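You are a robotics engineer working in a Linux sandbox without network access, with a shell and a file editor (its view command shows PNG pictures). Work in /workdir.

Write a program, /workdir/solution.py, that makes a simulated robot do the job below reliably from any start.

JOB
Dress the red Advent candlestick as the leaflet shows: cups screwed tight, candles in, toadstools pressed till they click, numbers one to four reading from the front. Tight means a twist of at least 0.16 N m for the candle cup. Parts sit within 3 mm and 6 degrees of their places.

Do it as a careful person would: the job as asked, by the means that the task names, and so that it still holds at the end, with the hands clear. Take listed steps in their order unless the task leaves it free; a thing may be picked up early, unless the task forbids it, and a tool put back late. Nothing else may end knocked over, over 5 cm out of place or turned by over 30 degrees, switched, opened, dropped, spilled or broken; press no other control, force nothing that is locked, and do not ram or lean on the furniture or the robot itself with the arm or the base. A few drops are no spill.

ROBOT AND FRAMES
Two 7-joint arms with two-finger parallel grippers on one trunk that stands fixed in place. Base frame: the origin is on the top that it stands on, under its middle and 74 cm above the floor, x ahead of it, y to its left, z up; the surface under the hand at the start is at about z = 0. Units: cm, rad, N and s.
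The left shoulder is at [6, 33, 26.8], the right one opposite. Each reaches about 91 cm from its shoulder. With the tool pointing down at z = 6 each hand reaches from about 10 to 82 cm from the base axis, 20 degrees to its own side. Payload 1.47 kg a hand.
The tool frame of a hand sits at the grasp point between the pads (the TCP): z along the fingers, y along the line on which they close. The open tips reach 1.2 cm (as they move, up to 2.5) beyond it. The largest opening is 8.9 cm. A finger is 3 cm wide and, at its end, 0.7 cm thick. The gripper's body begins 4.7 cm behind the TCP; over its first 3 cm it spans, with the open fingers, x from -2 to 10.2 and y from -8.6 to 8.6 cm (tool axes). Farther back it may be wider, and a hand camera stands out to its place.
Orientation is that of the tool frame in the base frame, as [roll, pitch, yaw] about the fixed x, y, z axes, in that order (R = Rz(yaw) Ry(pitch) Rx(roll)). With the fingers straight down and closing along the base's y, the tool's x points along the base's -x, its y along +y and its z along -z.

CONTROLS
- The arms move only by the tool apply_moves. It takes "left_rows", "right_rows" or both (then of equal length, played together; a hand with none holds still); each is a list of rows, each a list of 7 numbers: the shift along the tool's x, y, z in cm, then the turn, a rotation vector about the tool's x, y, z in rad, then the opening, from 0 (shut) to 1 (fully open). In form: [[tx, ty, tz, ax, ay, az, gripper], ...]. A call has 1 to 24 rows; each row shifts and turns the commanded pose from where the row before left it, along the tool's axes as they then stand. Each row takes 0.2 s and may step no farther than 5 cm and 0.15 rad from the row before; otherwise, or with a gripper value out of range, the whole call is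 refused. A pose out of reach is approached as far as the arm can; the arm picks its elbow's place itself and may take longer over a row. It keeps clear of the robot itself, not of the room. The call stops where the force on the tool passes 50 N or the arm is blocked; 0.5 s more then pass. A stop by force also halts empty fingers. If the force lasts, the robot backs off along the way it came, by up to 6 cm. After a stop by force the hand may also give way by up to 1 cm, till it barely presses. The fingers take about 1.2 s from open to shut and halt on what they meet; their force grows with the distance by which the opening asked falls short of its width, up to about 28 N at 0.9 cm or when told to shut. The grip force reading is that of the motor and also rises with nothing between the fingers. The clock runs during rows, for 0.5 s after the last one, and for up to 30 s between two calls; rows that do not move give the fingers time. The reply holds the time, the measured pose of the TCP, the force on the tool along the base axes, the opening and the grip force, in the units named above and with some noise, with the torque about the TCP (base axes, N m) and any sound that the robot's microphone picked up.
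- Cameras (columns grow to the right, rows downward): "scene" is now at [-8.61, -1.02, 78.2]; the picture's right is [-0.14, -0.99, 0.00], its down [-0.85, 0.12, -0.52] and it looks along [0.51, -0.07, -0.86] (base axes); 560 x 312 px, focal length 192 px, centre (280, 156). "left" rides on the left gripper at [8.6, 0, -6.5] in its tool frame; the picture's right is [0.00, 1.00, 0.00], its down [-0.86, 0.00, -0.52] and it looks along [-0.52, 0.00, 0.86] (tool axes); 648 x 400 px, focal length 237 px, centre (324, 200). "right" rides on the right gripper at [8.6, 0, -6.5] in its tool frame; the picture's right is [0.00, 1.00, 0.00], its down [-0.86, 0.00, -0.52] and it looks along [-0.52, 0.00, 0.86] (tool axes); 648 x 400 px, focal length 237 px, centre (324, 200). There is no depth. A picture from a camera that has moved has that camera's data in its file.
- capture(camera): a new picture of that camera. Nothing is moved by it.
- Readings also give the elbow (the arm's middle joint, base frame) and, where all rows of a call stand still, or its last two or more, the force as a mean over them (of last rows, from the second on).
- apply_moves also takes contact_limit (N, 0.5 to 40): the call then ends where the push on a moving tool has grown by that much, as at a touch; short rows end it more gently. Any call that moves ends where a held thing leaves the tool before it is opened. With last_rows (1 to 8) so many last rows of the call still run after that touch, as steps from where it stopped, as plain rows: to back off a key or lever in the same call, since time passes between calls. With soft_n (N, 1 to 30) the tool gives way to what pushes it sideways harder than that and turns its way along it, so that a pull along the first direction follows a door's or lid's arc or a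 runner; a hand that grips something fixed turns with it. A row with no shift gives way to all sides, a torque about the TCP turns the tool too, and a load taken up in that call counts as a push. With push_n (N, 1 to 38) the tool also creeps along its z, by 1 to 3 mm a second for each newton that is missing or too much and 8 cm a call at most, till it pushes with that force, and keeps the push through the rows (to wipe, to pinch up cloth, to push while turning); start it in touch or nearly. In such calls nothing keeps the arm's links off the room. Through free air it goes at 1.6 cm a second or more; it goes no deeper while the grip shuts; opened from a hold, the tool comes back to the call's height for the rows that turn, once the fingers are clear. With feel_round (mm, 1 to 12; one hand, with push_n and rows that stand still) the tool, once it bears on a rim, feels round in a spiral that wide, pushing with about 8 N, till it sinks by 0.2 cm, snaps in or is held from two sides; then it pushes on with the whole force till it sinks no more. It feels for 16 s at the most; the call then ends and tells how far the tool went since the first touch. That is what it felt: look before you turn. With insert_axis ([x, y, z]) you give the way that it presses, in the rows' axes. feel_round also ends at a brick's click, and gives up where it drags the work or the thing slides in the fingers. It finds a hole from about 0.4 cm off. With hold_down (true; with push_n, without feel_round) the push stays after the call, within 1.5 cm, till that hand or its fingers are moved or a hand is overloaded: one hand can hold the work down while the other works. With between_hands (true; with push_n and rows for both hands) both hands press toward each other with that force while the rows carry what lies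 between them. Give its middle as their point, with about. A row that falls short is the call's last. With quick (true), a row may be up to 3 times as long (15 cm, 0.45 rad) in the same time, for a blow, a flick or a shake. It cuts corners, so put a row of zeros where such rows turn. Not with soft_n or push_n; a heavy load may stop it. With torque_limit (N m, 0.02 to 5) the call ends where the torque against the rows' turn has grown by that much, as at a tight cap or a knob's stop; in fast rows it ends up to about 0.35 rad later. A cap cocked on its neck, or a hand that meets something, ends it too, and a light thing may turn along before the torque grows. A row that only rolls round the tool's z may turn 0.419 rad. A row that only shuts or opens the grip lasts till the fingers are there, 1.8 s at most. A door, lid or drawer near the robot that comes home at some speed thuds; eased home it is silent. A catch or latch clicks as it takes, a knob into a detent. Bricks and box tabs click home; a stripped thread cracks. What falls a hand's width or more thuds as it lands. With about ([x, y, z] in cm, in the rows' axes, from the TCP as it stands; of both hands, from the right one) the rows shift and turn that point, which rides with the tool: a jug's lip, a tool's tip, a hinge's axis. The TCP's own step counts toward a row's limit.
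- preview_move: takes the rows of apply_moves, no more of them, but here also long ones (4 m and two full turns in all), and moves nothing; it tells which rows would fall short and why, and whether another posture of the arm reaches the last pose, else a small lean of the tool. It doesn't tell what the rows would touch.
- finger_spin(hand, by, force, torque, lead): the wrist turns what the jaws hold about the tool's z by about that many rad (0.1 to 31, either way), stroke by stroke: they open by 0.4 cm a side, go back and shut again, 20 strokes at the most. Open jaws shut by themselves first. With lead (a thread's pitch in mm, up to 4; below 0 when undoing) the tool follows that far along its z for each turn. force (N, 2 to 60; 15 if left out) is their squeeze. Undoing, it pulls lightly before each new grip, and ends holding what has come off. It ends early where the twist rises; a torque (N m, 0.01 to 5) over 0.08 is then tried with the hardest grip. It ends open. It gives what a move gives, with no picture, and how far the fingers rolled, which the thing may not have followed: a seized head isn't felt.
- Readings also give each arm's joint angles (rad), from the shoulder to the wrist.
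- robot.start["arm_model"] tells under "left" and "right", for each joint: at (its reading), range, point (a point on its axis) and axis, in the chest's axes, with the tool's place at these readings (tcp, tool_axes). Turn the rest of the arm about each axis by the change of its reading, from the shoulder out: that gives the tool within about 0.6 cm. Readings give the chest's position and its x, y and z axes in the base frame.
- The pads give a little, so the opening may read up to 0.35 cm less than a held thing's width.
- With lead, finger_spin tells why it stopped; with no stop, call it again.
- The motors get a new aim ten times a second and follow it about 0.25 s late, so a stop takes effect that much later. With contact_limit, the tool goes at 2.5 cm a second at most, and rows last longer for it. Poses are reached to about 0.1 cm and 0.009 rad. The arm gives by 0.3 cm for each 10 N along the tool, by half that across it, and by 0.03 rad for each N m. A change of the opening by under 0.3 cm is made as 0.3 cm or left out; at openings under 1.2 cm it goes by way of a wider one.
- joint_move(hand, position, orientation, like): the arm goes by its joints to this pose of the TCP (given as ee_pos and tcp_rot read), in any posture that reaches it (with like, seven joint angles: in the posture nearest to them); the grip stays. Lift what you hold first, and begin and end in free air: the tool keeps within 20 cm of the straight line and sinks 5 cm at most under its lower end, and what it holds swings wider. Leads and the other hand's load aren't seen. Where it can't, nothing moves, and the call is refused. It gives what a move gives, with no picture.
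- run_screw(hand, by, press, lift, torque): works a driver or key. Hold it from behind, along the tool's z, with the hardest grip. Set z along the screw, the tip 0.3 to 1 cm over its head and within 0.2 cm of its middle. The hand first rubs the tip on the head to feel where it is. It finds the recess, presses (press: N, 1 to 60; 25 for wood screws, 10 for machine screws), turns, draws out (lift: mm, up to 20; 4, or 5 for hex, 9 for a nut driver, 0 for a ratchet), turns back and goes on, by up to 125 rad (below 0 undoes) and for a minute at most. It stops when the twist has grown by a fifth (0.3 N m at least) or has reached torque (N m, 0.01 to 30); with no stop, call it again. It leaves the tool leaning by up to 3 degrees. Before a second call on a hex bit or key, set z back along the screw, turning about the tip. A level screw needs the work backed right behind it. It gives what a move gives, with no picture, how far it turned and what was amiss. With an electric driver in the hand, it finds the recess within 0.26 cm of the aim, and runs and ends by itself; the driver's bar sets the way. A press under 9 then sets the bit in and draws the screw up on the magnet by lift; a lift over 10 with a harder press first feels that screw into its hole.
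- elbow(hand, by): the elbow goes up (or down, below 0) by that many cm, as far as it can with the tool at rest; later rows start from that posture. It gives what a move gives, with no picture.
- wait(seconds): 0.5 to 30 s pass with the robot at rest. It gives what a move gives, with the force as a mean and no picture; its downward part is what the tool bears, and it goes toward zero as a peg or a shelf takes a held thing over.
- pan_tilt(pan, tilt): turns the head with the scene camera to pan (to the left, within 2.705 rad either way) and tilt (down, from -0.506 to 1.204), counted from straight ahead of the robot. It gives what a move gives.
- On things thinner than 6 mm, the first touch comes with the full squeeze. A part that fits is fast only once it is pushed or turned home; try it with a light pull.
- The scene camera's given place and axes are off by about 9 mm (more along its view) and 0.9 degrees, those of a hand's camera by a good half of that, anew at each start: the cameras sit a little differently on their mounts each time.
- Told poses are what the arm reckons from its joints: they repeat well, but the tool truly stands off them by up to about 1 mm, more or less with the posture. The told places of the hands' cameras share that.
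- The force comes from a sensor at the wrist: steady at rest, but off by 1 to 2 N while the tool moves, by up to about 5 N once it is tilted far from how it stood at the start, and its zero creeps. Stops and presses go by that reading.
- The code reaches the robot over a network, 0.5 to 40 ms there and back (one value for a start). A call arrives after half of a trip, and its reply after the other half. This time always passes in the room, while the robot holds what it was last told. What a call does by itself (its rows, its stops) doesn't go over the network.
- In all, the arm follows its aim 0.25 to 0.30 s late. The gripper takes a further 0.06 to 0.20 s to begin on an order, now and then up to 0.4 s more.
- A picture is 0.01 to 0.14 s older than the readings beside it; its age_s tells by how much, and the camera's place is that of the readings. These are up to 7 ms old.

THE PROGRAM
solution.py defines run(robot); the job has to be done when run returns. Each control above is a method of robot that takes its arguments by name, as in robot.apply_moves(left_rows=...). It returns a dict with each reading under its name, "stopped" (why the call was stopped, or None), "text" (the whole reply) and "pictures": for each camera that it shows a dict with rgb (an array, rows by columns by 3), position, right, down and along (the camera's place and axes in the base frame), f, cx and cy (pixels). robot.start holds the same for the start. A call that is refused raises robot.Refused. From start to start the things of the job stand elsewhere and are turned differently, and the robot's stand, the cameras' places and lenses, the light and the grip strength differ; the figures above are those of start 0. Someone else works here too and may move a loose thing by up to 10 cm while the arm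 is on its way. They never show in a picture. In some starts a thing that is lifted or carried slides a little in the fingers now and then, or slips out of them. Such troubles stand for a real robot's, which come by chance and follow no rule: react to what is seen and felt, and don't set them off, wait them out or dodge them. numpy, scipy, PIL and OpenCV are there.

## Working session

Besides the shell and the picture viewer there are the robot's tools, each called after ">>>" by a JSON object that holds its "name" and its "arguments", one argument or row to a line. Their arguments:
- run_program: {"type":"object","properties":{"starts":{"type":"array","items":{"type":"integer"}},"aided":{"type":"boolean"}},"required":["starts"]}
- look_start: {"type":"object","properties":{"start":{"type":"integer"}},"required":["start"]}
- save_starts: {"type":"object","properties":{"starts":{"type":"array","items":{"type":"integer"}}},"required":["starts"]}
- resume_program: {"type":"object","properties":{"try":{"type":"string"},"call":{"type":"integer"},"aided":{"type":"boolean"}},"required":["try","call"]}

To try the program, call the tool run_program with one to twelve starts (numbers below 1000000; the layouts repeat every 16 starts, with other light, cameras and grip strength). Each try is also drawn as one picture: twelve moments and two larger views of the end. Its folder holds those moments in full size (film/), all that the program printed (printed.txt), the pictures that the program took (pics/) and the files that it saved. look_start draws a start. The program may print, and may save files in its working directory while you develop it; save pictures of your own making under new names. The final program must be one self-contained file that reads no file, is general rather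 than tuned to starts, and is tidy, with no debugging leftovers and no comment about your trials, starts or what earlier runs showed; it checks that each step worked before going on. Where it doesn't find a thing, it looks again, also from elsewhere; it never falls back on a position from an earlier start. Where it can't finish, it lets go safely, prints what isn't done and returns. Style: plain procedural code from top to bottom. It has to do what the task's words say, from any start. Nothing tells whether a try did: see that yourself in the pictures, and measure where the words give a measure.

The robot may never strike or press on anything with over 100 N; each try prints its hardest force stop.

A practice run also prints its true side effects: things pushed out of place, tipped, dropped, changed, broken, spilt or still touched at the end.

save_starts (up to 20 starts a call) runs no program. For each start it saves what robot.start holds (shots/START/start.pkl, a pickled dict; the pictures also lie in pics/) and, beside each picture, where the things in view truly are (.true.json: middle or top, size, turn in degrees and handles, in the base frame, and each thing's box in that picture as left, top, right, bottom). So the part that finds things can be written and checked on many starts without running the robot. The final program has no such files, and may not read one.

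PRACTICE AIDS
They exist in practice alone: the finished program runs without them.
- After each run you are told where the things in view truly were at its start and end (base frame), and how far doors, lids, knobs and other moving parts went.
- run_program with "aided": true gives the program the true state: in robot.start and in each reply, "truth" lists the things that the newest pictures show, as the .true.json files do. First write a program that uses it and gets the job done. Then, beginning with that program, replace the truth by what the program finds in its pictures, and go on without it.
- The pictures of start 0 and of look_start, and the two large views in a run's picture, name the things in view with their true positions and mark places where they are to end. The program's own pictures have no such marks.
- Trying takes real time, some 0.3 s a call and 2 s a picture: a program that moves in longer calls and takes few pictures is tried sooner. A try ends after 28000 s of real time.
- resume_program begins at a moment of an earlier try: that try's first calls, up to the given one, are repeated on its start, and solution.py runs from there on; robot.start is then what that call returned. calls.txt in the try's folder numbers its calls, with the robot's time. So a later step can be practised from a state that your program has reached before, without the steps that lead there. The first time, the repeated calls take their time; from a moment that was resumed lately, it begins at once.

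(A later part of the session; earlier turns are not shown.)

>>> {"name": "run_program", "arguments": {
  "starts": [47,41,43,44,45,34,35,37],
  "aided": true
}}

```text
start 47: the program ran to its end; ended at 1198 s after 566 calls; force stops 0; side effects: none; picture: runs/020_start47/film.png
truly, at the start (base frame, cm): candle trough middle [15.3, 1.8, 2.6], turned 105.0 degrees; advent candle middle [39.2, 28.7, 6.9], turned -89.0 degrees; advent candle middle [39.0, 37.2, 6.9], turned -89.0 degrees; advent candle middle [46.7, 28.8, 6.9], turned -89.0 degrees; advent candle middle [46.5, 37.3, 6.9], turned -89.0 degrees; number one sign middle [32.5, -31.0, 4.2], turned -89.0 degrees; number two sign middle [24.8, -22.6, 4.2], turned -89.0 degrees; number three sign middle [25.0, -31.1, 4.2], turned -89.0 degrees; number four sign middle [32.3, -22.5, 4.2], turned -89.0 degrees; candle cup middle [23.7, 28.4, 2.8], turned -89.0 degrees; candle cup middle [31.2, 28.5, 2.8], turned -89.0 degrees; candle cup middle [31.0, 37.0, 2.8], turned -89.0 degrees; wooden toadstool middle [40.7, -19.3, 3.6], turned -89.0 degrees; wooden toadstool middle [40.9, -26.3, 3.6], turned -89.0 degrees; wooden toadstool middle [41.0, -33.3, 3.6], turned -89.0 degrees; black craft board middle [36.8, 3.1, 1.6], turned -89.0 degrees
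truly, at the end (base frame, cm): candle trough middle [15.0, 1.8, 2.7], turned 104.0 degrees; advent candle middle [15.2, -11.1, 11.1], turned -165.0 degrees; advent candle middle [11.1, 5.2, 11.0], turned 180.0 degrees; advent candle middle [13.2, -3.0, 11.0], turned -165.0 degrees; advent candle middle [9.2, 13.3, 11.0], turned 180.0 degrees; number one sign middle [20.6, -9.8, 6.0], turned 104.0 degrees; number two sign middle [18.6, -1.6, 5.9], turned 104.0 degrees; number three sign middle [16.6, 6.5, 5.9], turned 104.0 degrees; number four sign middle [14.5, 14.7, 5.9], turned 104.0 degrees; candle cup middle [15.8, -11.0, 5.5], turned -143.0 degrees; candle cup middle [11.8, 5.3, 5.4], turned -113.0 degrees; candle cup middle [13.8, -2.8, 5.4], turned -127.0 degrees; candle cup middle [9.7, 13.5, 5.4], turned 141.0 degrees; wooden toadstool middle [17.9, -6.1, 5.2], turned -31.0 degrees; wooden toadstool middle [15.9, 2.0, 5.2], turned -45.0 degrees; wooden toadstool middle [13.9, 10.2, 5.2], turned 15.0 degrees
The candlestick is dressed.

start 41: the program ran to its end; ended at 1307 s after 658 calls; force stops 0; side effects: none; picture: runs/020_start41/film.png
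truly, at the start (base frame, cm): candle trough middle [26.8, 6.2, 2.9], turned 152.0 degrees; advent candle middle [39.3, 30.8, 6.9], turned -89.0 degrees; advent candle middle [39.1, 39.3, 6.9], turned -89.0 degrees; advent candle middle [46.8, 31.0, 6.9], turned -89.0 degrees; advent candle middle [46.6, 39.5, 6.9], turned -89.0 degrees; number one sign middle [32.6, -28.8, 4.2], turned -89.0 degrees; number two sign middle [24.9, -20.5, 4.2], turned -89.0 degrees; number three sign middle [25.1, -29.0, 4.2], turned -89.0 degrees; number four sign middle [32.4, -20.3, 4.2], turned -89.0 degrees; candle cup middle [23.3, 29.1, 2.8], turned 149.0 degrees; candle cup middle [22.4, 37.5, 2.8], turned 3.0 degrees; candle cup middle [31.3, 30.7, 2.8], turned -89.0 degrees; candle cup middle [32.2, 37.3, 2.8], turned 77.0 degrees; wooden toadstool middle [40.8, -17.1, 3.6], turned -89.0 degrees; wooden toadstool middle [41.0, -24.1, 3.6], turned -89.0 degrees; wooden toadstool middle [38.4, -30.8, 2.4], turned -93.0 degrees
truly, at the end (base frame, cm): candle trough middle [26.8, 6.3, 2.9], turned 153.0 degrees; advent candle middle [36.9, -1.2, 11.7], turned -132.0 degrees; advent candle middle [22.0, 6.4, 11.5], turned -161.0 degrees; advent candle middle [29.5, 2.6, 11.6], turned -146.0 degrees; advent candle middle [14.5, 10.3, 11.4], turned -176.0 degrees; number two sign middle [31.8, 7.0, 5.9], turned 153.0 degrees; number three sign middle [24.4, 10.9, 5.8], turned 153.0 degrees; number four sign middle [16.9, 14.7, 5.7], turned 153.0 degrees; candle cup middle [37.0, -1.3, 6.0], turned 129.0 degrees; candle cup middle [22.1, 6.4, 5.8], turned -63.0 degrees; candle cup middle [29.5, 2.6, 5.9], turned -110.0 degrees; candle cup middle [14.6, 10.3, 5.8], turned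 -4.0 degrees; wooden toadstool middle [34.7, 3.5, 5.4], turned -176.0 degrees; wooden toadstool middle [27.3, 7.4, 5.3], turned -132.0 degrees; wooden toadstool middle [19.8, 11.2, 5.3], turned 137.0 degrees
The candlestick is dressed.

start 43: the program ran to its end; ended at 1356 s after 701 calls; force stops 0; side effects: none; picture: runs/020_start43/film.png
truly, at the start (base frame, cm): candle trough middle [26.0, -3.9, 2.9], turned 163.0 degrees; advent candle middle [40.0, 28.5, 6.9], turned -90.0 degrees; advent candle middle [40.0, 37.0, 6.9], turned -90.0 degrees; advent candle middle [47.5, 28.5, 6.9], turned -90.0 degrees; advent candle middle [47.5, 37.0, 6.9], turned -90.0 degrees; number one sign middle [32.0, -31.0, 4.2], turned -90.0 degrees; number two sign middle [24.5, -22.5, 4.2], turned -90.0 degrees; number three sign middle [24.5, -31.0, 4.2], turned -90.0 degrees; number four sign middle [32.0, -22.5, 4.2], turned -90.0 degrees; candle cup middle [24.5, 28.5, 2.8], turned -90.0 degrees; candle cup middle [25.7, 35.4, 2.8], turned 148.0 degrees; candle cup middle [33.6, 28.4, 2.8], turned -130.0 degrees; candle cup middle [33.8, 35.9, 2.8], turned 100.0 degrees; wooden toadstool middle [40.5, -19.5, 3.6], turned -90.0 degrees; wooden toadstool middle [38.5, -22.1, 2.4], turned 114.0 degrees; wooden toadstool middle [40.5, -33.5, 3.6], turned -90.0 degrees
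truly, at the end (base frame, cm): candle trough middle [25.9, -3.8, 2.9], turned 163.0 degrees; advent candle middle [37.3, -9.3, 11.7], turned -124.0 degrees; advent candle middle [21.1, -4.5, 11.5], turned -158.0 degrees; advent candle middle [29.2, -6.9, 11.6], turned -152.0 degrees; advent candle middle [13.1, -2.0, 11.4], turned -166.0 degrees; number one sign middle [38.7, -4.6, 6.0], turned 163.0 degrees; number two sign middle [30.7, -2.1, 5.9], turned 163.0 degrees; number three sign middle [22.7, 0.3, 5.8], turned 163.0 degrees; number four sign middle [14.6, 2.8, 5.7], turned 163.0 degrees; candle cup middle [37.3, -9.4, 6.0], turned -116.0 degrees; candle cup middle [29.3, -6.9, 5.9], turned 91.0 degrees; candle cup middle [21.2, -4.5, 5.8], turned -36.0 degrees; candle cup middle [13.2, -2.1, 5.7], turned -16.0 degrees; wooden toadstool middle [34.2, -5.1, 5.4], turned 178.0 degrees; wooden toadstool middle [18.1, -0.2, 5.3], turned 178.0 degrees; wooden toadstool middle [26.2, -2.6, 5.3], turned -107.0 degrees
The candlestick is dressed.

start 44: the program ran to its end; ended at 1279 s after 623 calls; force stops 0; side effects: none; picture: runs/020_start44/film.png
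truly, at the start (base frame, cm): candle trough middle [23.3, 9.6, 3.1], turned -112.0 degrees; advent candle middle [38.9, 34.8, 6.9], turned -89.0 degrees; advent candle middle [38.7, 43.3, 6.9], turned -89.0 degrees; advent candle middle [46.4, 34.9, 6.9], turned -89.0 degrees; advent candle middle [46.2, 43.4, 6.9], turned -89.0 degrees; number one sign middle [32.2, -24.9, 4.2], turned -89.0 degrees; number two sign middle [24.5, -16.5, 4.2], turned -89.0 degrees; number three sign middle [24.7, -25.0, 4.2], turned -89.0 degrees; number four sign middle [32.0, -16.4, 4.2], turned -89.0 degrees; candle cup middle [23.4, 34.5, 2.8], turned -89.0 degrees; candle cup middle [23.2, 42.0, 2.8], turned -35.0 degrees; candle cup middle [30.9, 34.6, 2.8], turned -89.0 degrees; candle cup middle [30.7, 43.1, 2.8], turned -89.0 degrees; wooden toadstool middle [40.4, -13.2, 3.6], turned -89.0 degrees; wooden toadstool middle [40.6, -20.2, 3.6], turned -89.0 degrees; wooden toadstool middle [43.0, -28.1, 2.4], turned -111.0 degrees
truly, at the end (base frame, cm): candle trough middle [23.4, 9.7, 3.1], turned -112.0 degrees; advent candle middle [30.0, 20.6, 11.7], turned -111.0 degrees; advent candle middle [23.6, 5.0, 11.7], turned -155.0 degrees; advent candle middle [26.8, 12.9, 11.7], turned -126.0 degrees; advent candle middle [20.4, -2.7, 11.7], turned -171.0 degrees; number one sign middle [25.3, 22.5, 6.0], turned -112.0 degrees; number two sign middle [22.2, 14.7, 6.0], turned -112.0 degrees; number three sign middle [19.0, 7.0, 6.0], turned -112.0 degrees; number four sign middle [15.8, -0.8, 6.0], turned -112.0 degrees; candle cup middle [30.0, 20.6, 6.0], turned -103.0 degrees; candle cup middle [23.6, 5.1, 6.0], turned -113.0 degrees; candle cup middle [26.8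, 12.9, 6.0], turned -89.0 degrees; candle cup middle [20.5, -2.7, 6.0], turned 165.0 degrees; wooden toadstool middle [25.4, 18.0, 5.4], turned -80.0 degrees; wooden toadstool middle [22.3, 10.2, 5.4], turned -67.0 degrees; wooden toadstool middle [19.1, 2.4, 5.4], turned 172.0 degrees
The candlestick is dressed.

start 45: the program ran to its end; ended at 1090 s after 517 calls; force stops 0; side effects: none; picture: runs/020_start45/film.png
truly, at the start (base frame, cm): candle trough middle [26.3, 12.4, 3.1], turned 60.0 degrees; advent candle middle [38.5, 35.1, 6.9], turned -88.0 degrees; advent candle middle [38.3, 43.6, 6.9], turned -88.0 degrees; advent candle middle [46.0, 35.4, 6.9], turned -88.0 degrees; advent candle middle [45.8, 43.9, 6.9], turned -88.0 degrees; number one sign middle [32.4, -24.6, 4.2], turned -88.0 degrees; number two sign middle [24.7, -16.3, 4.2], turned -88.0 degrees; number three sign middle [24.9, -24.8, 4.2], turned -88.0 degrees; number four sign middle [32.1, -16.1, 4.2], turned -88.0 degrees; candle cup middle [23.1, 34.6, 2.8], turned -88.0 degrees; candle cup middle [22.8, 43.1, 2.8], turned -88.0 degrees; candle cup middle [30.5, 34.9, 2.8], turned -88.0 degrees; candle cup middle [30.3, 43.4, 2.8], turned -88.0 degrees; wooden toadstool middle [40.5, -12.8, 3.6], turned -88.0 degrees; wooden toadstool middle [40.8, -19.8, 3.6], turned -88.0 degrees; wooden toadstool middle [42.5, -23.9, 2.4], turned 36.0 degrees
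truly, at the end (base frame, cm): candle trough middle [26.0, 12.6, 3.1], turned 60.0 degrees; advent candle middle [38.5, 35.1, 6.9], turned -88.0 degrees; advent candle middle [38.3, 43.6, 6.9], turned -88.0 degrees; advent candle middle [46.0, 35.4, 6.9], turned -88.0 degrees; advent candle middle [45.8, 43.9, 6.9], turned -88.0 degrees; number two sign middle [24.7, -16.3, 4.2], turned -88.0 degrees; number three sign middle [24.9, -24.8, 4.2], turned -88.0 degrees; number four sign middle [32.1, -16.1, 4.2], turned -88.0 degrees; candle cup middle [17.9, 2.7, 5.9], turned -157.0 degrees; candle cup middle [26.2, 17.2, 6.0], turned -156.0 degrees; candle cup middle [22.0, 10.0, 5.9], turned -111.0 degrees; candle cup middle [30.4, 24.5, 6.1], turned -142.0 degrees; wooden toadstool middle [22.7, 4.7, 5.4], turned -74.0 degrees; wooden toadstool middle [26.9, 12.0, 5.5], turned -117.0 degrees; wooden toadstool middle [42.5, -23.9, 2.4], turned 36.0 degrees
Stopped: the toadstool does not go home
Not done: toadstool, number one, number two, number three, number four, candle, candle, candle, candle

start 34: the program ran to its end; ended at 1268 s after 634 calls; force stops 2, the hardest at 53 N; side effects: none; picture: runs/020_start34/film.png
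truly, at the start (base frame, cm): candle trough middle [19.9, 0.2, 3.1], turned -101.0 degrees; advent candle middle [39.2, 30.0, 6.9], turned -90.0 degrees; advent candle middle [39.2, 38.5, 6.9], turned -90.0 degrees; advent candle middle [46.7, 30.0, 6.9], turned -90.0 degrees; advent candle middle [46.7, 38.5, 6.9], turned -90.0 degrees; number one sign middle [31.4, -29.5, 4.2], turned -90.0 degrees; number two sign middle [23.9, -21.0, 4.2], turned -90.0 degrees; number three sign middle [23.9, -29.5, 4.2], turned -90.0 degrees; number four sign middle [31.4, -21.0, 4.2], turned -90.0 degrees; candle cup middle [23.7, 30.0, 2.8], turned -90.0 degrees; candle cup middle [23.7, 38.5, 2.8], turned -90.0 degrees; candle cup middle [31.2, 30.0, 2.8], turned -90.0 degrees; candle cup middle [30.5, 36.9, 2.8], turned -95.0 degrees; wooden toadstool middle [39.9, -18.0, 3.6], turned -90.0 degrees; wooden toadstool middle [39.9, -25.0, 3.6], turned -90.0 degrees; wooden toadstool middle [39.9, -32.0, 3.6], turned -90.0 degrees
truly, at the end (base frame, cm): candle trough middle [20.2, 0.2, 3.1], turned -100.0 degrees; advent candle middle [24.4, 12.3, 11.7], turned -145.0 degrees; advent candle middle [21.4, -4.3, 11.7], turned -175.0 degrees; advent candle middle [22.9, 4.0, 11.7], turned -146.0 degrees; advent candle middle [20.0, -12.5, 11.7], turned -175.0 degrees; number two sign middle [17.9, 4.9, 6.0], turned -100.0 degrees; number three sign middle [16.5, -3.4, 6.0], turned -100.0 degrees; number four sign middle [15.1, -11.6, 6.0], turned -100.0 degrees; candle cup middle [24.3, 12.3, 6.0], turned -122.0 degrees; candle cup middle [21.4, -4.2, 6.0], turned -164.0 degrees; candle cup middle [22.9, 4.0, 6.0], turned -111.0 degrees; candle cup middle [20.0, -12.5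, 6.0], turned 159.0 degrees; wooden toadstool middle [20.4, 8.7, 5.4], turned -70.0 degrees; wooden toadstool middle [19.0, 0.4, 5.5], turned -25.0 degrees; wooden toadstool middle [17.5, -7.8, 5.5], turned -7.0 degrees
The candlestick is dressed.

start 35: the program ran to its end; ended at 1258 s after 641 calls; force stops 0; side effects: none; picture: runs/020_start35/film.png
truly, at the start (base frame, cm): candle trough middle [20.7, -7.2, 3.1], turned -75.0 degrees; advent candle middle [39.9, 20.7, 6.9], turned -92.0 degrees; advent candle middle [40.1, 29.2, 6.9], turned -92.0 degrees; advent candle middle [47.4, 20.5, 6.9], turned -92.0 degrees; advent candle middle [47.6, 29.0, 6.9], turned -92.0 degrees; number one sign middle [30.0, -38.5, 4.2], turned -92.0 degrees; number two sign middle [22.8, -29.8, 4.2], turned -92.0 degrees; number three sign middle [22.5, -38.2, 4.2], turned -92.0 degrees; number four sign middle [30.3, -30.0, 4.2], turned -92.0 degrees; candle cup middle [24.4, 21.2, 2.8], turned -92.0 degrees; candle cup middle [25.9, 31.2, 2.8], turned 0.0 degrees; candle cup middle [31.3, 19.2, 2.8], turned 148.0 degrees; candle cup middle [32.1, 29.5, 2.8], turned -92.0 degrees; wooden toadstool middle [38.8, -27.3, 3.6], turned -92.0 degrees; wooden toadstool middle [38.6, -34.3, 3.6], turned -92.0 degrees; wooden toadstool middle [38.4, -41.3, 3.6], turned -92.0 degrees
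truly, at the end (base frame, cm): candle trough middle [20.7, -7.0, 3.1], turned -75.0 degrees; advent candle middle [19.5, 5.6, 11.7], turned -137.0 degrees; advent candle middle [23.7, -10.6, 11.7], turned -152.0 degrees; advent candle middle [21.6, -2.4, 11.7], turned -137.0 degrees; advent candle middle [25.8, -18.7, 11.7], turned -168.0 degrees; number one sign middle [14.6, 4.4, 6.0], turned -75.0 degrees; number two sign middle [16.8, -3.7, 6.0], turned -75.0 degrees; number three sign middle [18.9, -11.8, 6.0], turned -75.0 degrees; number four sign middle [21.0, -20.0, 6.0], turned -76.0 degrees; candle cup middle [21.6, -2.5, 6.0], turned -118.0 degrees; candle cup middle [23.7, -10.6, 6.0], turned -53.0 degrees; candle cup middle [19.4, 5.7, 6.0], turned 123.0 degrees; candle cup middle [25.8, -18.7, 6.0], turned 169.0 degrees; wooden toadstool middle [17.4, 0.8, 5.4], turned -1.0 degrees; wooden toadstool middle [19.5, -7.3, 5.5], turned 42.0 degrees; wooden toadstool middle [21.6, -15.4, 5.5], turned 42.0 degrees
The candlestick is dressed.

start 37: the program ran to its end; ended at 1317 s after 670 calls; force stops 0; side effects: none; picture: runs/020_start37/film.png
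truly, at the start (base frame, cm): candle trough middle [18.8, 5.3, 3.1], turned 77.0 degrees; advent candle middle [39.8, 28.9, 6.9], turned -93.0 degrees; advent candle middle [40.2, 37.4, 6.9], turned -93.0 degrees; advent candle middle [47.3, 28.5, 6.9], turned -93.0 degrees; advent candle middle [47.7, 37.0, 6.9], turned -93.0 degrees; number one sign middle [29.0, -30.2, 4.2], turned -93.0 degrees; number two sign middle [21.9, -21.3, 4.2], turned -93.0 degrees; number three sign middle [21.5, -29.8, 4.2], turned -93.0 degrees; number four sign middle [29.4, -21.7, 4.2], turned -93.0 degrees; candle cup middle [24.3, 29.6, 2.8], turned -93.0 degrees; candle cup middle [24.7, 38.1, 2.8], turned -93.0 degrees; candle cup middle [31.5, 27.4, 2.8], turned 117.0 degrees; candle cup middle [33.4, 36.8, 2.8], turned 105.0 degrees; wooden toadstool middle [38.0, -19.1, 3.6], turned -93.0 degrees; wooden toadstool middle [37.7, -26.1, 3.6], turned -93.0 degrees; wooden toadstool middle [37.4, -33.1, 3.6], turned -93.0 degrees
truly, at the end (base frame, cm): candle trough middle [18.0, 5.5, 2.9], turned 78.0 degrees; advent candle middle [12.3, -6.2, 11.0], turned 174.0 degrees; advent candle middle [15.9, 10.2, 11.3], turned -171.0 degrees; advent candle middle [14.1, 2.0, 11.1], turned 179.0 degrees; advent candle middle [17.7, 18.4, 11.4], turned -150.0 degrees; number two sign middle [19.6, 0.9, 6.1], turned 78.0 degrees; number three sign middle [21.4, 9.1, 6.2], turned 77.0 degrees; number four sign middle [23.2, 17.2, 6.3], turned 77.0 degrees; candle cup middle [13.0, -6.3, 5.4], turned -144.0 degrees; candle cup middle [16.6, 10.1, 5.7], turned -174.0 degrees; candle cup middle [14.8, 1.9, 5.5], turned 79.0 degrees; candle cup middle [18.4, 18.3, 5.8], turned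 81.0 degrees; wooden toadstool middle [17.0, -2.9, 5.4], turned -59.0 degrees; wooden toadstool middle [18.9, 5.3, 5.5], turned -59.0 degrees; wooden toadstool middle [20.7, 13.5, 5.5], turned -23.0 degrees
The candlestick is dressed.
```

```bash
cd /workdir; n=$(grep -n "toadstool (8.4" runs/020_start45/log.txt | cut -d: -f1); sed -n "$n,\$p" runs/020_start45/log.txt | cut -c1-250 | head -70
```

```text
[817 #322] fit_part ===== toadstool (8.4, -1.2)
[820 #324]    approach -> right (2, True, -3.71, 2.95) [ 40.82 -21.96   2.08]
[822 #326]      fitted pick shot 36 toadstool m=0.55 [ 40.76 -21.97   1.91] tilt=82.0 T: toadstool d=[ 0.09 -0.05  0.14] tilt=92 yaw=36.0 moved [-0.06 -0.01 -0.18] 
[822 #326]      fitted pick shot 36 toadstool m=0.53 [ 40.78 -21.96   2.14] tilt=88.0 T: toadstool d=[ 0.06 -0.05  0.17] tilt=92 yaw=36.0 moved [-0.04  0.01  0.06] 
[828 #329]        apply_ r {'contact_limit': 4} [ 43.3  -24.83   5.13] F [-1.1 -0.6  0.4] [-49.1 -35.1  -0.2] op 4.2 q7 -1.862 stopped in row 15 (right hand): CONTACT
[831 #331]    pick -> False right op 4.2 angles [-49. -35.  -0.] None
[846 #347]    find_parts -> missing [] ree0.42 two0.40 our0.36 one0.50 dle0.77 dle0.76 dle0.73 dle0.67 oolL0.63
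[857 #350]    approach -> right (2, True, -3.7, 2.95) [ 40.82 -22.01   2.36]
[858 #352]      fitted pick shot 41 toadstool m=0.58 [ 40.77 -21.93   2.17] tilt=85.4 T: toadstool d=[ 0.08 -0.07  0.02] tilt=92 yaw=36.0 moved [-0.05  0.08 -0.19] 
[858 #352]      fitted pick shot 41 toadstool m=0.62 [ 40.81 -21.98   2.31] tilt=90.4 T: toadstool d=[ 0.03 -0.03  0.1 ] tilt=92 yaw=36.0 moved [-0.02  0.03 -0.05] 
[864 #355]        apply_ r {'contact_limit': 4} [ 43.36 -24.84   5.11] F [-1.  -0.2  0.4] [-48.6 -35.   -0.1] op 4.16 q7 -1.698 stopped in row 15 (right hand): CONTACT
[867 #357]    pick -> False right op 4.16 angles [-49. -35.   0.] None
[882 #373]    find_parts -> missing [] ree0.42 two0.40 our0.36 one0.50 dle0.77 dle0.76 dle0.73 dle0.67 oolL0.63
[893 #376]    approach -> right (2, True, -3.71, 2.95) [ 40.8  -22.     2.29]
[894 #378]      fitted pick shot 46 toadstool m=0.55 [ 40.78 -21.96   2.02] tilt=84.6 T: toadstool d=[ 0.07 -0.05  0.14] tilt=92 yaw=36.0 moved [-0.02  0.04 -0.27] 
[894 #378]      fitted pick shot 46 toadstool m=0.61 [ 40.79 -21.98   2.28] tilt=89.7 T: toadstool d=[ 0.05 -0.03  0.1 ] tilt=92 yaw=36.0 moved [-0.01  0.02 -0.  ] 
[901 #382]        apply_ r {'contact_limit': 4} [ 43.31 -24.83   5.13] F [-1.2 -0.4  0.4] [-48.6 -34.9  -0. ] op 4.2 q7 -1.644 stopped in row 15 (right hand): CONTACT
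[904 #384]    pick -> False right op 4.2 angles [-49. -35.   0.] None
[919 #400]    find_parts -> missing [] ree0.42 two0.40 our0.36 one0.50 dle0.77 dle0.76 dle0.73 dle0.67 oolL0.61
[930 #403]    approach -> right (2, True, -3.71, 2.95) [ 40.82 -22.     2.29]
[931 #405]      fitted pick shot 51 toadstool m=0.57 [ 40.77 -21.94   2.08] tilt=85.3 T: toadstool d=[ 0.08 -0.06  0.11] tilt=92 yaw=36.0 moved [-0.05  0.05 -0.2 ] 
[931 #405]      fitted pick shot 51 toadstool m=0.61 [ 40.8  -21.98   2.27] tilt=90.1 T: toadstool d=[ 0.04 -0.02  0.14] tilt=92 yaw=36.0 moved [-0.02  0.02 -0.02] 
[938 #408]        apply_ r {'contact_limit': 4} [ 43.29 -24.81   5.12] F [-1.3 -0.2  0.3] [-48.6 -35.   -0.1] op 4.2 q7 -1.621 stopped in row 16 (right hand): CONTACT
[940 #410]    pick -> False right op 4.2 angles [-49. -35.   0.] None
[955 #426]    find_parts -> missing [] ree0.42 two0.40 our0.36 one0.50 dle0.77 dle0.76 dle0.73 dle0.67 oolL0.63
[967 #429]    approach -> right (2, True, -3.71, 2.95) [ 40.81 -21.99   2.3 ]
[968 #431]      fitted pick shot 56 toadstool m=0.58 [ 40.78 -21.95   1.98] tilt=83.8 T: toadstool d=[ 0.07 -0.06  0.15] tilt=92 yaw=36.0 moved [-0.02  0.04 -0.32] 
[968 #431]      fitted pick shot 56 toadstool m=0.61 [ 40.79 -21.97   2.25] tilt=89.6 T: toadstool d=[ 0.05 -0.04  0.13] tilt=92 yaw=36.0 moved [-0.02  0.02 -0.04] 
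[974 #434]        apply_ r {'contact_limit': 4} [ 43.32 -24.77   5.1 ] F [-0.9 -0.4  0.4] [-48.5 -34.9  -0.2] op 4.16 q7 -1.613 stopped in row 15 (right hand): CONTACT
[977 #436]    pick -> False right op 4.16 angles [-48. -35.  -0.] None
[992 #452]    find_parts -> missing [] ree0.42 two0.40 our0.36 one0.50 dle0.77 dle0.76 dle0.73 dle0.67 oolL0.64
[1003 #455]    approach -> right (2, True, -3.72, 2.95) [ 40.8  -21.99   2.27]
[1004 #457]      fitted pick shot 61 toadstool m=0.55 [ 40.75 -21.94   2.08] tilt=85.5 T: toadstool d=[ 0.1  -0.07  0.12] tilt=92 yaw=36.0 moved [-0.05  0.05 -0.19] 
[1004 #457]      fitted pick shot 61 toadstool m=0.62 [ 40.78 -21.97   2.24] tilt=90.0 T: toadstool d=[ 0.06 -0.04  0.16] tilt=92 yaw=36.0 moved [-0.02  0.02 -0.04] 
[1010 #460]        apply_ r {'contact_limit': 4} [ 43.31 -24.83   5.13] F [-1.4  0.   0.6] [-49.  -35.1  -0. ] op 4.2 q7 -1.602 stopped in row 16 (right hand): CONTACT
[1013 #462]    pick -> False right op 4.2 angles [-49. -35.   0.] None
[1028 #478]    find_parts -> missing [] ree0.42 two0.40 our0.36 one0.50 dle0.77 dle0.76 dle0.73 dle0.67 oolL0.63
[1039 #481]    approach -> right (2, True, -3.7, 2.95) [ 40.81 -22.     2.28]
[1040 #483]      fitted pick shot 66 toadstool m=0.54 [ 40.78 -21.95   1.94] tilt=82.8 T: toadstool d=[ 0.07 -0.07  0.14] tilt=92 yaw=36.0 moved [-0.03  0.06 -0.33] 
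[1040 #483]      fitted pick shot 66 toadstool m=0.62 [ 40.79 -21.97   2.27] tilt=90.0 T: toadstool d=[ 0.04 -0.04  0.13] tilt=92 yaw=36.0 moved [-0.03  0.04 -0.  ] 
[1046 #486]        apply_ r {'contact_limit': 4} [ 43.31 -24.77   5.13] F [-1.  -0.3  0.1] [-48.7 -34.8   0. ] op 4.16 q7 -1.606 stopped in row 15 (right hand): CONTACT
[1049 #488]    pick -> False right op 4.16 angles [-49. -35.   0.] None
[1064 #504]    find_parts -> missing [] ree0.42 two0.40 our0.36 one0.50 dle0.77 dle0.76 dle0.73 dle0.67 oolL0.63
[1075 #507]    approach -> right (2, True, -3.71, 2.95) [ 40.81 -21.99   2.33]
[1076 #509]      fitted pick shot 71 toadstool m=0.58 [ 40.76 -21.95   2.06] tilt=85.2 T: toadstool d=[ 0.09 -0.06  0.12] tilt=92 yaw=36.0 moved [-0.05  0.04 -0.27] 
[1076 #509]      fitted pick shot 71 toadstool m=0.61 [ 40.78 -21.97   2.29] tilt=90.5 T: toadstool d=[ 0.06 -0.04  0.13] tilt=92 yaw=36.0 moved [-0.02  0.02 -0.04] 
[1082 #512]        apply_ r {'contact_limit': 4} [ 43.33 -24.83   5.13] F [-1.1 -0.2  0.6] [-48.9 -34.8  -0. ] op 4.2 q7 -1.6 stopped in row 15 (right hand): CONTACT
[1086 #514]    pick -> False right op 4.2 angles [-49. -35.  -0.] None
[1090 #517] END []
```

```bash
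cd /workdir && grep -n "limit at" -B8 -A5 runs/020_start34/log.txt | cut -c1-260; ls runs/020_start37/film
```

```text
128-[912 #368]        apply_ r {} [17.37 -7.73 10.56] F [-8.8 -6.  33.4] [-115.4    0.2    0. ] op 0.0 q7 0.328 
129-[912 #369]        apply_ r {} [17.26 -7.73 10.52] F [-9.2 -4.5 33.3] [-115.3   -0.    -0.1] op 0.0 q7 0.33 
130-[913 #370]        apply_ r {} [17.25 -7.73 10.51] F [-10.5  -5.7  36.5] [-115.4   -0.    -0.1] op 0.0 q7 0.33 
131-[914 #371]        apply_ r {} [17.16 -7.76 10.48] F [-10.6  -3.3  35.9] [-115.2   -0.1   -0.1] op 0.0 q7 0.33 
132-[915 #372]        apply_ r {} [16.96 -7.8  10.4 ] F [-10.9  -1.1  33.3] [-115.    -0.2   -0.1] op 0.0 q7 0.333 
133-[915 #373]        apply_ r {} [16.93 -7.77 10.37] F [-11.7  -2.6  35.4] [-115.4    0.4    0.1] op 0.0 q7 0.339 
134-[916 #374]        apply_ r {} [16.84 -7.78 10.33] F [-13.3  -4.   38.3] [-115.5    0.5   -0. ] op 0.0 q7 0.342 
135-[917 #375]        apply_ r {} [16.89 -7.68 10.33] F [-15.1  -9.2  43.1] [-115.7    0.5    0.4] op 0.0 q7 0.349 
136:[918 #376]        apply_ r {} [17.26 -7.53 10.61] F [ 0.2 -1.4  5. ] [-115.4    0.5    0.1] op 0.0 q7 0.328 stopped in row 1 (right hand): the force on the tool passed its limit at 52 N (the readings are from after the stop)
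137-[925 #385]        apply_ r {} [17.33 -7.3  10.49] F [-7.1 -3.4 26.1] [-115.3   -0.    -0.2] op 0.0 q7 0.319 
138-[926 #386]        apply_ r {} [17.34 -7.29 10.47] F [-8.2 -4.8 29.7] [-115.3    0.3    0.3] op 0.0 q7 0.325 
139-[927 #387]        apply_ r {} [17.33 -7.31 10.47] F [-9.1 -3.4 30.4] [-115.3    0.1    0.2] op 0.0 q7 0.325 
140-[928 #388]        apply_ r {} [17.37 -7.31 10.47] F [-9.9 -4.4 33.7] [-115.3    0.1    0.2] op 0.0 q7 0.323 
141-[928 #389]        apply_ r {} [17.31 -7.31 10.45] F [-10.6  -5.3  35.3] [-115.4    0.2    0.2] op 0.0 q7 0.325 
--
147-[933 #395]        apply_ r {} [17.48 -7.88 10.45] F [-9.8 10.5 34.6] [-115.2   -0.3   -0.1] op 0.0 q7 0.311 
148-[934 #396]        apply_ r {} [17.52 -7.95 10.48] F [-9.4 12.2 35. ] [-115.3   -0.3   -0.3] op 0.0 q7 0.307 
149-[935 #397]        apply_ r {} [17.33 -8.01 10.4 ] F [-10.1  12.5  36.3] [-115.4   -0.1    0.3] op 0.0 q7 0.325 
150-[936 #398]        apply_ r {} [17.1  -8.05 10.34] F [-11.4  13.2  35.1] [-115.4   -0.1    0.3] op 0.0 q7 0.33 
151-[936 #399]        apply_ r {} [16.77 -8.04 10.17] F [-13.3  10.9  34.3] [-115.4    0.8    0.1] op 0.0 q7 0.325 
152-[937 #400]        apply_ r {} [16.79 -8.04 10.16] F [-15.1   7.4  38.5] [-115.3    0.8    0.1] op 0.0 q7 0.323 
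153-[938 #401]        apply_ r {} [16.93 -7.87 10.14] F [-14.3   3.4  40.3] [-115.8    0.6    0. ] op 0.0 q7 0.326 
154-[939 #402]        apply_ r {} [17.01 -7.83 10.14] F [-15.6  -2.3  43.6] [-115.3    0.8    0. ] op 0.0 q7 0.318 
155:[940 #403]        apply_ r {} [17.04 -7.72 10.31] F [-0.4 -0.5  6. ] [-115.3    0.9    0.2] op 0.0 q7 0.316 stopped in row 1 (right hand): the force on the tool passed its limit at 53 N (the readings are from after the stop)
156-[942 #406]        apply_ r {} [17.3  -7.75 10.33] F [-0.3 -0.5  5.7] [-115.3    0.2    0.1] op 0.0 q7 0.311 heard: snap
157-[943 #407]    press_home -> True
158-[943 #407] fit_part ===== number one (-12.6, -3.0)
159-[945 #409]    approach -> right (0, True, 0.9, 0.6) [ 31.39 -29.51   1.14]
160-[946 #411]      fitted pick shot 39 number one m=0.81 [ 31.47 -29.49   1.15] tilt=0.2 T:r one sign d=[ 0.02 -0.01 -0.  ] tilt=0 yaw=-90.0 moved [0.08 0.01 0.01] 
00_0s.png
01_24s.png
02_64s.png
03_89s.png
04_121s.png
05_176s.png
06_296s.png
07_541s.png
08_727s.png
09_897s.png
10_1233s.png
11_1317s.png
```

View /workdir/runs/020_start37/film.png

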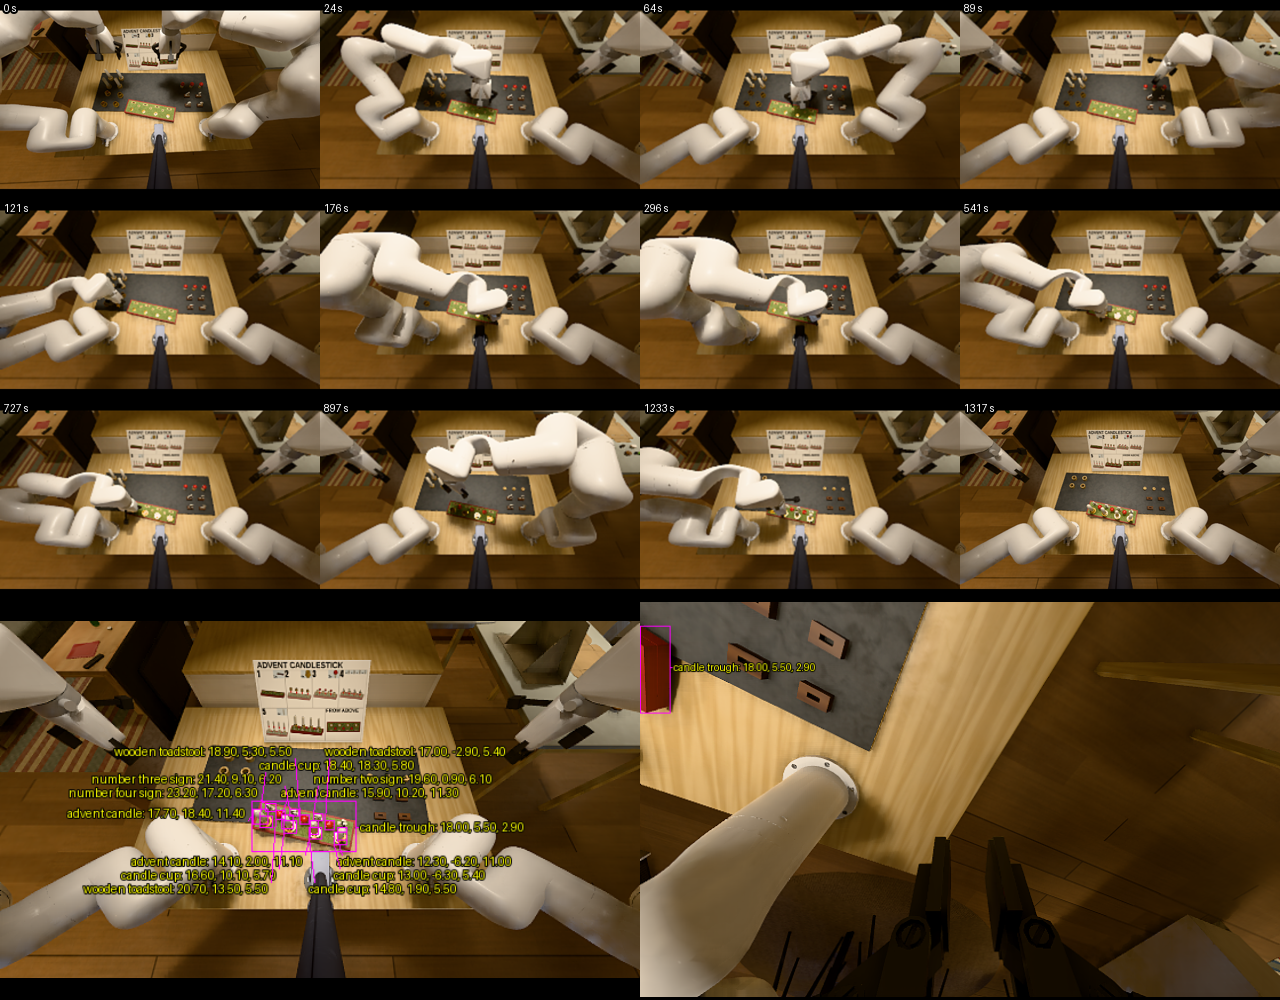

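```bash
cd /workdir && sed -n 104,128p runs/020_start34/log.txt | cut -c1-220; sed -n 141,146p runs/020_start34/log.txt | cut -c1-220; for s in 47 41 43 44 45 34 35 37; do echo == $s; grep -c "lower ->" runs/020_start$s/log.txt; grep "False\|preview\|out of reach\|left the\|thud\|Trace" runs/020_start$s/log.txt | grep -v "approach\|pick -> False right op 4" | cut -c1-240 | head -12; grep "snap" runs/020_start$s/log.txt | cut -c1-150; done
```

```text
[844 #309]      fitted stands_in shot 35 toadstool m=0.73 [18.76  0.47  2.95] tilt=0.1 T: toadstool d=[-0.06  0.03  0.03] tilt=1 yaw=-26.0 moved [0.03 0.07 0.13] [-0.07 -1.18 -1.07]
[844 #309]    sits -> True
[844 #309]    press_home -> True
[844 #309] fit_part ===== toadstool (8.4, -1.2)
[847 #311]    approach -> right (12, True, 0.98, 2.95) [ 39.89 -32.02   1.13]
[848 #313]      fitted pick shot 36 toadstool m=0.79 [ 39.94 -32.     1.11] tilt=0.2 T: toadstool d=[-0.03  0.   -0.03] tilt=0 yaw=-90.0 moved [ 0.05  0.02 -0.02] 
[848 #313]      fitted pick shot 36 toadstool m=0.76 [ 39.91 -32.01   1.1 ] tilt=0.2 T: toadstool d=[-0.01  0.02 -0.02] tilt=0 yaw=-90.0 moved [ 0.02  0.   -0.03] 
[859 #320]    pick -> True right op 2.96 angles [-180.   -0.   -0.] [-0.01  0.    4.2 ]
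[865 #324]    track_trough -> True shot 37 [17.19 -7.84  4.03] [-100.6     0.17    0.23]
[865 #324]    track_load -> [-0.    0.02  4.23] toadstool m=0.73 [17.18 -7.9   5.91] tilt=0.3 T: toadstool d=[-0.07 -0.01 -0.03] tilt=1 yaw=-11.0
[868 #326]    lower -> -0.03 off [-0.03  0.01] F [-0.1, -0.7, 0.0] [-101.    0.    0.]
[873 #329]    lower -> 0.26 off [-0.04  0.05] F [0.1, -0.1, 0.0] [-101.    0.    0.]
[875 #330]        apply_ r {'contact_limit': 9} [17.19 -7.77  7.65] F [ 0.1 -0.7  0.5] [-100.5    0.3    0.3] op 2.96 q7 0.124 stopped in row 8 (right hand): CONTACT
[875 #330]    feel_for -> True
[885 #343]        apply_ r {} [17.17 -7.67  7.05] F [-10.7  -0.9  23.8] [-100.5    0.1    0.6] op 2.96 q7 0.127 
[886 #344]        apply_ r {} [17.14 -7.72  6.91] F [-11.    0.   24.1] [-100.3   -0.    -0. ] op 2.96 q7 0.11 
[886 #345]        apply_ r {} [17.18 -7.75  6.87] F [-10.8   0.5  23.9] [-100.6    0.3    0.4] op 2.96 q7 0.12 
[888 #347]    insert -> True
[894 #351]    track_trough -> True shot 38 [17.27 -7.85  4.02] [-100.46    0.16    0.13]
[894 #351]      fitted stands_in shot 38 toadstool m=0.67 [17.45 -7.84  3.33] tilt=0.2 T: toadstool d=[-0.05  0.03 -0.05] tilt=3 yaw=-10.0 moved [0.18 0.02 0.06] [ 8.35 -1.02 -0.69]
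[894 #351]    sits -> True
[901 #355]        apply_ r {'contact_limit': 3} [17.28 -7.76 10.7 ] F [-0.1 -0.7  0. ] [-115.3    0.2    0.1] op 0.0 q7 0.335 stopped in row 24 (right hand): CONTACT
[910 #366]        apply_ r {} [17.24 -7.72 10.59] F [-7.1 -3.7 26.8] [-115.3    0.1    0. ] op 0.0 q7 0.332 
[911 #367]        apply_ r {} [17.25 -7.72 10.57] F [-8.  -4.6 29.6] [-115.3    0.1    0. ] op 0.0 q7 0.332 
[912 #368]        apply_ r {} [17.37 -7.73 10.56] F [-8.8 -6.  33.4] [-115.4    0.2    0. ] op 0.0 q7 0.328 
[928 #389]        apply_ r {} [17.31 -7.31 10.45] F [-10.6  -5.3  35.3] [-115.4    0.2    0.2] op 0.0 q7 0.325 
[929 #390]        apply_ r {} [17.58 -7.35 10.52] F [-10.5  -4.8  38.7] [-115.2    0.2   -0.3] op 0.0 q7 0.304 
[930 #391]        apply_ r {} [17.63 -7.4  10.54] F [-11.2  -1.1  38.5] [-114.9   -0.2   -0.3] op 0.0 q7 0.302 
[931 #392]        apply_ r {} [17.7  -7.65 10.5 ] F [-9.9  2.5 35.7] [-115.5   -0.5    0.2] op 0.0 q7 0.319 
[932 #393]        apply_ r {} [17.57 -7.76 10.47] F [-8.9  6.2 32.4] [-115.3   -0.5   -0.1] op 0.0 q7 0.312 
[932 #394]        apply_ r {} [17.59 -7.81 10.47] F [-9.5  9.  34. ] [-115.1   -0.6    0. ] op 0.0 q7 0.311 
== 47
18
[704 #230]       preview l left hand would fall short: row 4, 5, 6, 7, 8, 9, 10, 11, 12, 13 (row 4: the arm would meet the robot's body; short by 1.4 cm and 0.105 rad; another posture of the arm reaches the last pose)
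[746 #257]        apply_ r {'contact_limit': 9} [17.69 -6.12  7.16] F [-0.1 -0.8  0.1] [-75.9   0.7   7.3] op 2.89 q7 0.002 heard: snap / stopped in r
[801 #305]        apply_ r {} [15.84  2.08  6.8 ] F [ 4.6 -1.8 21. ] [-75.7   0.5   6. ] op 2.96 q7 -0.229 heard: snap
[855 #346]        apply_ r {} [13.78 10.28  6.82] F [ 0.8 -0.2  9.4] [-75.4   0.1   6.7] op 2.96 q7 -0.379 heard: snap
== 41
32
[584 #196]    pick -> False left op 6.08 angles [165.   0.  -0.] None
[850 #341]    pick -> False right op 8.03 angles [176.   0.   0.] None
[789 #287]        apply_ r {} [34.75  3.59  7.13] F [-2.4 -3.3 11.1] [153.2  -1.    0.2] op 2.94 q7 1.054 heard: snap
[840 #332]        apply_ r {} [27.23  7.51  7.1 ] F [ 0.6  1.8 15.2] [152.3  -0.8  -0.2] op 2.85 q7 1.403 heard: snap
[924 #400]        apply_ r {} [20.45 12.61  8.01] F [-1.8  0.2 11.8] [-117.1   33.6    1.4] op 2.88 q7 -0.164 heard: snap
== 43
44
[355 #157]    screw_tight -> False
[781 #283]        apply_ r {} [34.31 -4.94  7.07] F [ 0.7 -1.  14. ] [162.9  -0.8  -0.2] op 2.83 q7 0.983 heard: snap
[822 #316]        apply_ r {} [26.16 -2.59  7.03] F [-4.2 -2.8  6.6] [163.   -0.5   0. ] op 2.97 q7 1.349 heard: snap
[925 #393]        apply_ l {} [18.56  1.13  7.57] F [-1.6 -1.7  7.6] [-107.5   33.9    0.6] op 2.89 q7 2.011 heard: snap
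== 44
26
[774 #271]        apply_ r {} [25.5  18.05  7.24] F [-1.3  0.7 14.3] [-112.2   -0.2    0. ] op 2.97 q7 -0.325 heard: snap
[821 #308]        apply_ r {} [22.34 10.25  7.36] F [-1.6 -0.1  8. ] [-112.     0.5    0.1] op 2.88 q7 -0.18 heard: snap
[935 #386]        apply_ l {} [17.71  2.93  7.63] F [0.7 2.6 7.9] [-22.5  34.5  -0.4] op 2.88 q7 -0.916 heard: snap
== 45
10
[65 #49]       preview r right hand would fall short: row 7, 8, 9, 10, 11, 12 (row 7: joint 1 at its end (1 is at the shoulder); short by 0.5 cm and 0.035 rad; another posture of the arm reaches the last pose)
[65 #50]       preview r right hand would fall short: row 6, 7, 8, 9 (row 6: joint 1 at its end (1 is at the shoulder); short by 1.5 cm and 0.105 rad; another posture of the arm reaches the last pose)
[65 #51]       preview r right hand would fall short: row 9, 10, 11, 12, 13, 14 (row 9: joint 1 at its end (1 is at the shoulder); short by 1.1 cm and 0.122 rad; another posture of the arm reaches the last pose)
[65 #52]       preview r right hand would fall short: row 4, 5, 6, 7 (row 4: joint 1 at its end (1 is at the shoulder); short by 0.5 cm and 0.035 rad; another posture of the arm reaches the last pose)
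[65 #53]       preview r right hand would fall short: row 10, 11, 12, 13, 14, 15, 16 (row 10: joint 1 at its end (1 is at the shoulder); short by 0.5 cm and 0.07 rad; another posture of the arm reaches the last pose)
[765 #280]        apply_ r {} [22.67  4.9   7.11] F [ 0.7 -0.3 12.6] [-119.5   -0.8    2.6] op 2.84 q7 0.023 heard: snap
[812 #317]        apply_ r {} [26.91 12.09  7.14] F [ 1.7 -1.9  7.8] [-119.6   -1.9    2.6] op 2.96 q7 -0.218 heard: snap
== 34
22
[789 #262]        apply_ r {} [20.26  8.75  7.14] F [-0.2 -2.5  8.2] [-100.9   -0.3    0.2] op 2.96 q7 -0.471 heard: snap
[838 #304]        apply_ r {} [18.75  0.54  7.23] F [-1.1  2.8 14.8] [-100.9    0.2    0.2] op 2.83 q7 -0.028 heard: snap
[942 #406]        apply_ r {} [17.3  -7.75 10.33] F [-0.3 -0.5  5.7] [-115.3    0.2    0.1] op 0.0 q7 0.311 heard: snap
== 35
40
[770 #280]        apply_ r {} [17.42  0.92  7.03] F [-2.9 -1.3 12.6] [-75.4  -0.1   0.3] op 2.88 q7 -0.351 heard: snap
[819 #318]        apply_ r {} [19.55 -7.28  7.2 ] F [-2.7 -0.7 10.6] [-75.9  -0.    0.2] op 2.97 q7 -0.237 heard: snap
[875 #362]        apply_ r {} [ 21.76 -15.31   6.83] F [ 1.2 -1.5 17.5] [-75.4  -0.   -0.3] op 2.97 q7 -0.391 heard: snap
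== 37
27
[176 #117]    screw_tight -> False
[1014 #466]       preview r right hand would fall short: row 15 (row 15: joint 2, 4 at its end (1 is at the shoulder); short by 0.8 cm and 0.0 rad; another posture of the arm reaches the last pose)
[1014 #467]       preview r right hand would fall short: row 12 (row 12: joint 2, 4 at its end (1 is at the shoulder); short by 0.7 cm and 0.0 rad; another posture of the arm reaches the last pose)
[1019 #471]       preview r right hand would fall short: row 18 (row 18: joint 2, 4 at its end (1 is at the shoulder); short by 1.1 cm and 0.0 rad; another posture of the arm reaches the last pose)
[1019 #472]       preview r right hand would fall short: row 10 (row 10: joint 2, 4 at its end (1 is at the shoulder); short by 1.1 cm and 0.0 rad; another posture of the arm reaches the last pose)
[776 #278]        apply_ r {} [16.92 -2.84  7.03] F [-1.8  2.6 13.3] [-103.4   -0.6    7.7] op 2.88 q7 0.367 heard: snap
[823 #317]        apply_ r {} [18.76  5.33  7.2 ] F [-1.7  2.1 14.1] [-103.2   -1.6    7.5] op 2.88 q7 0.094 heard: snap
[929 #411]        apply_ r {} [20.54 13.26 10.26] F [ 2.3  2.9 31.1] [-102.6   -1.     6.8] op 0.0 q7 0.033 heard: snap
```

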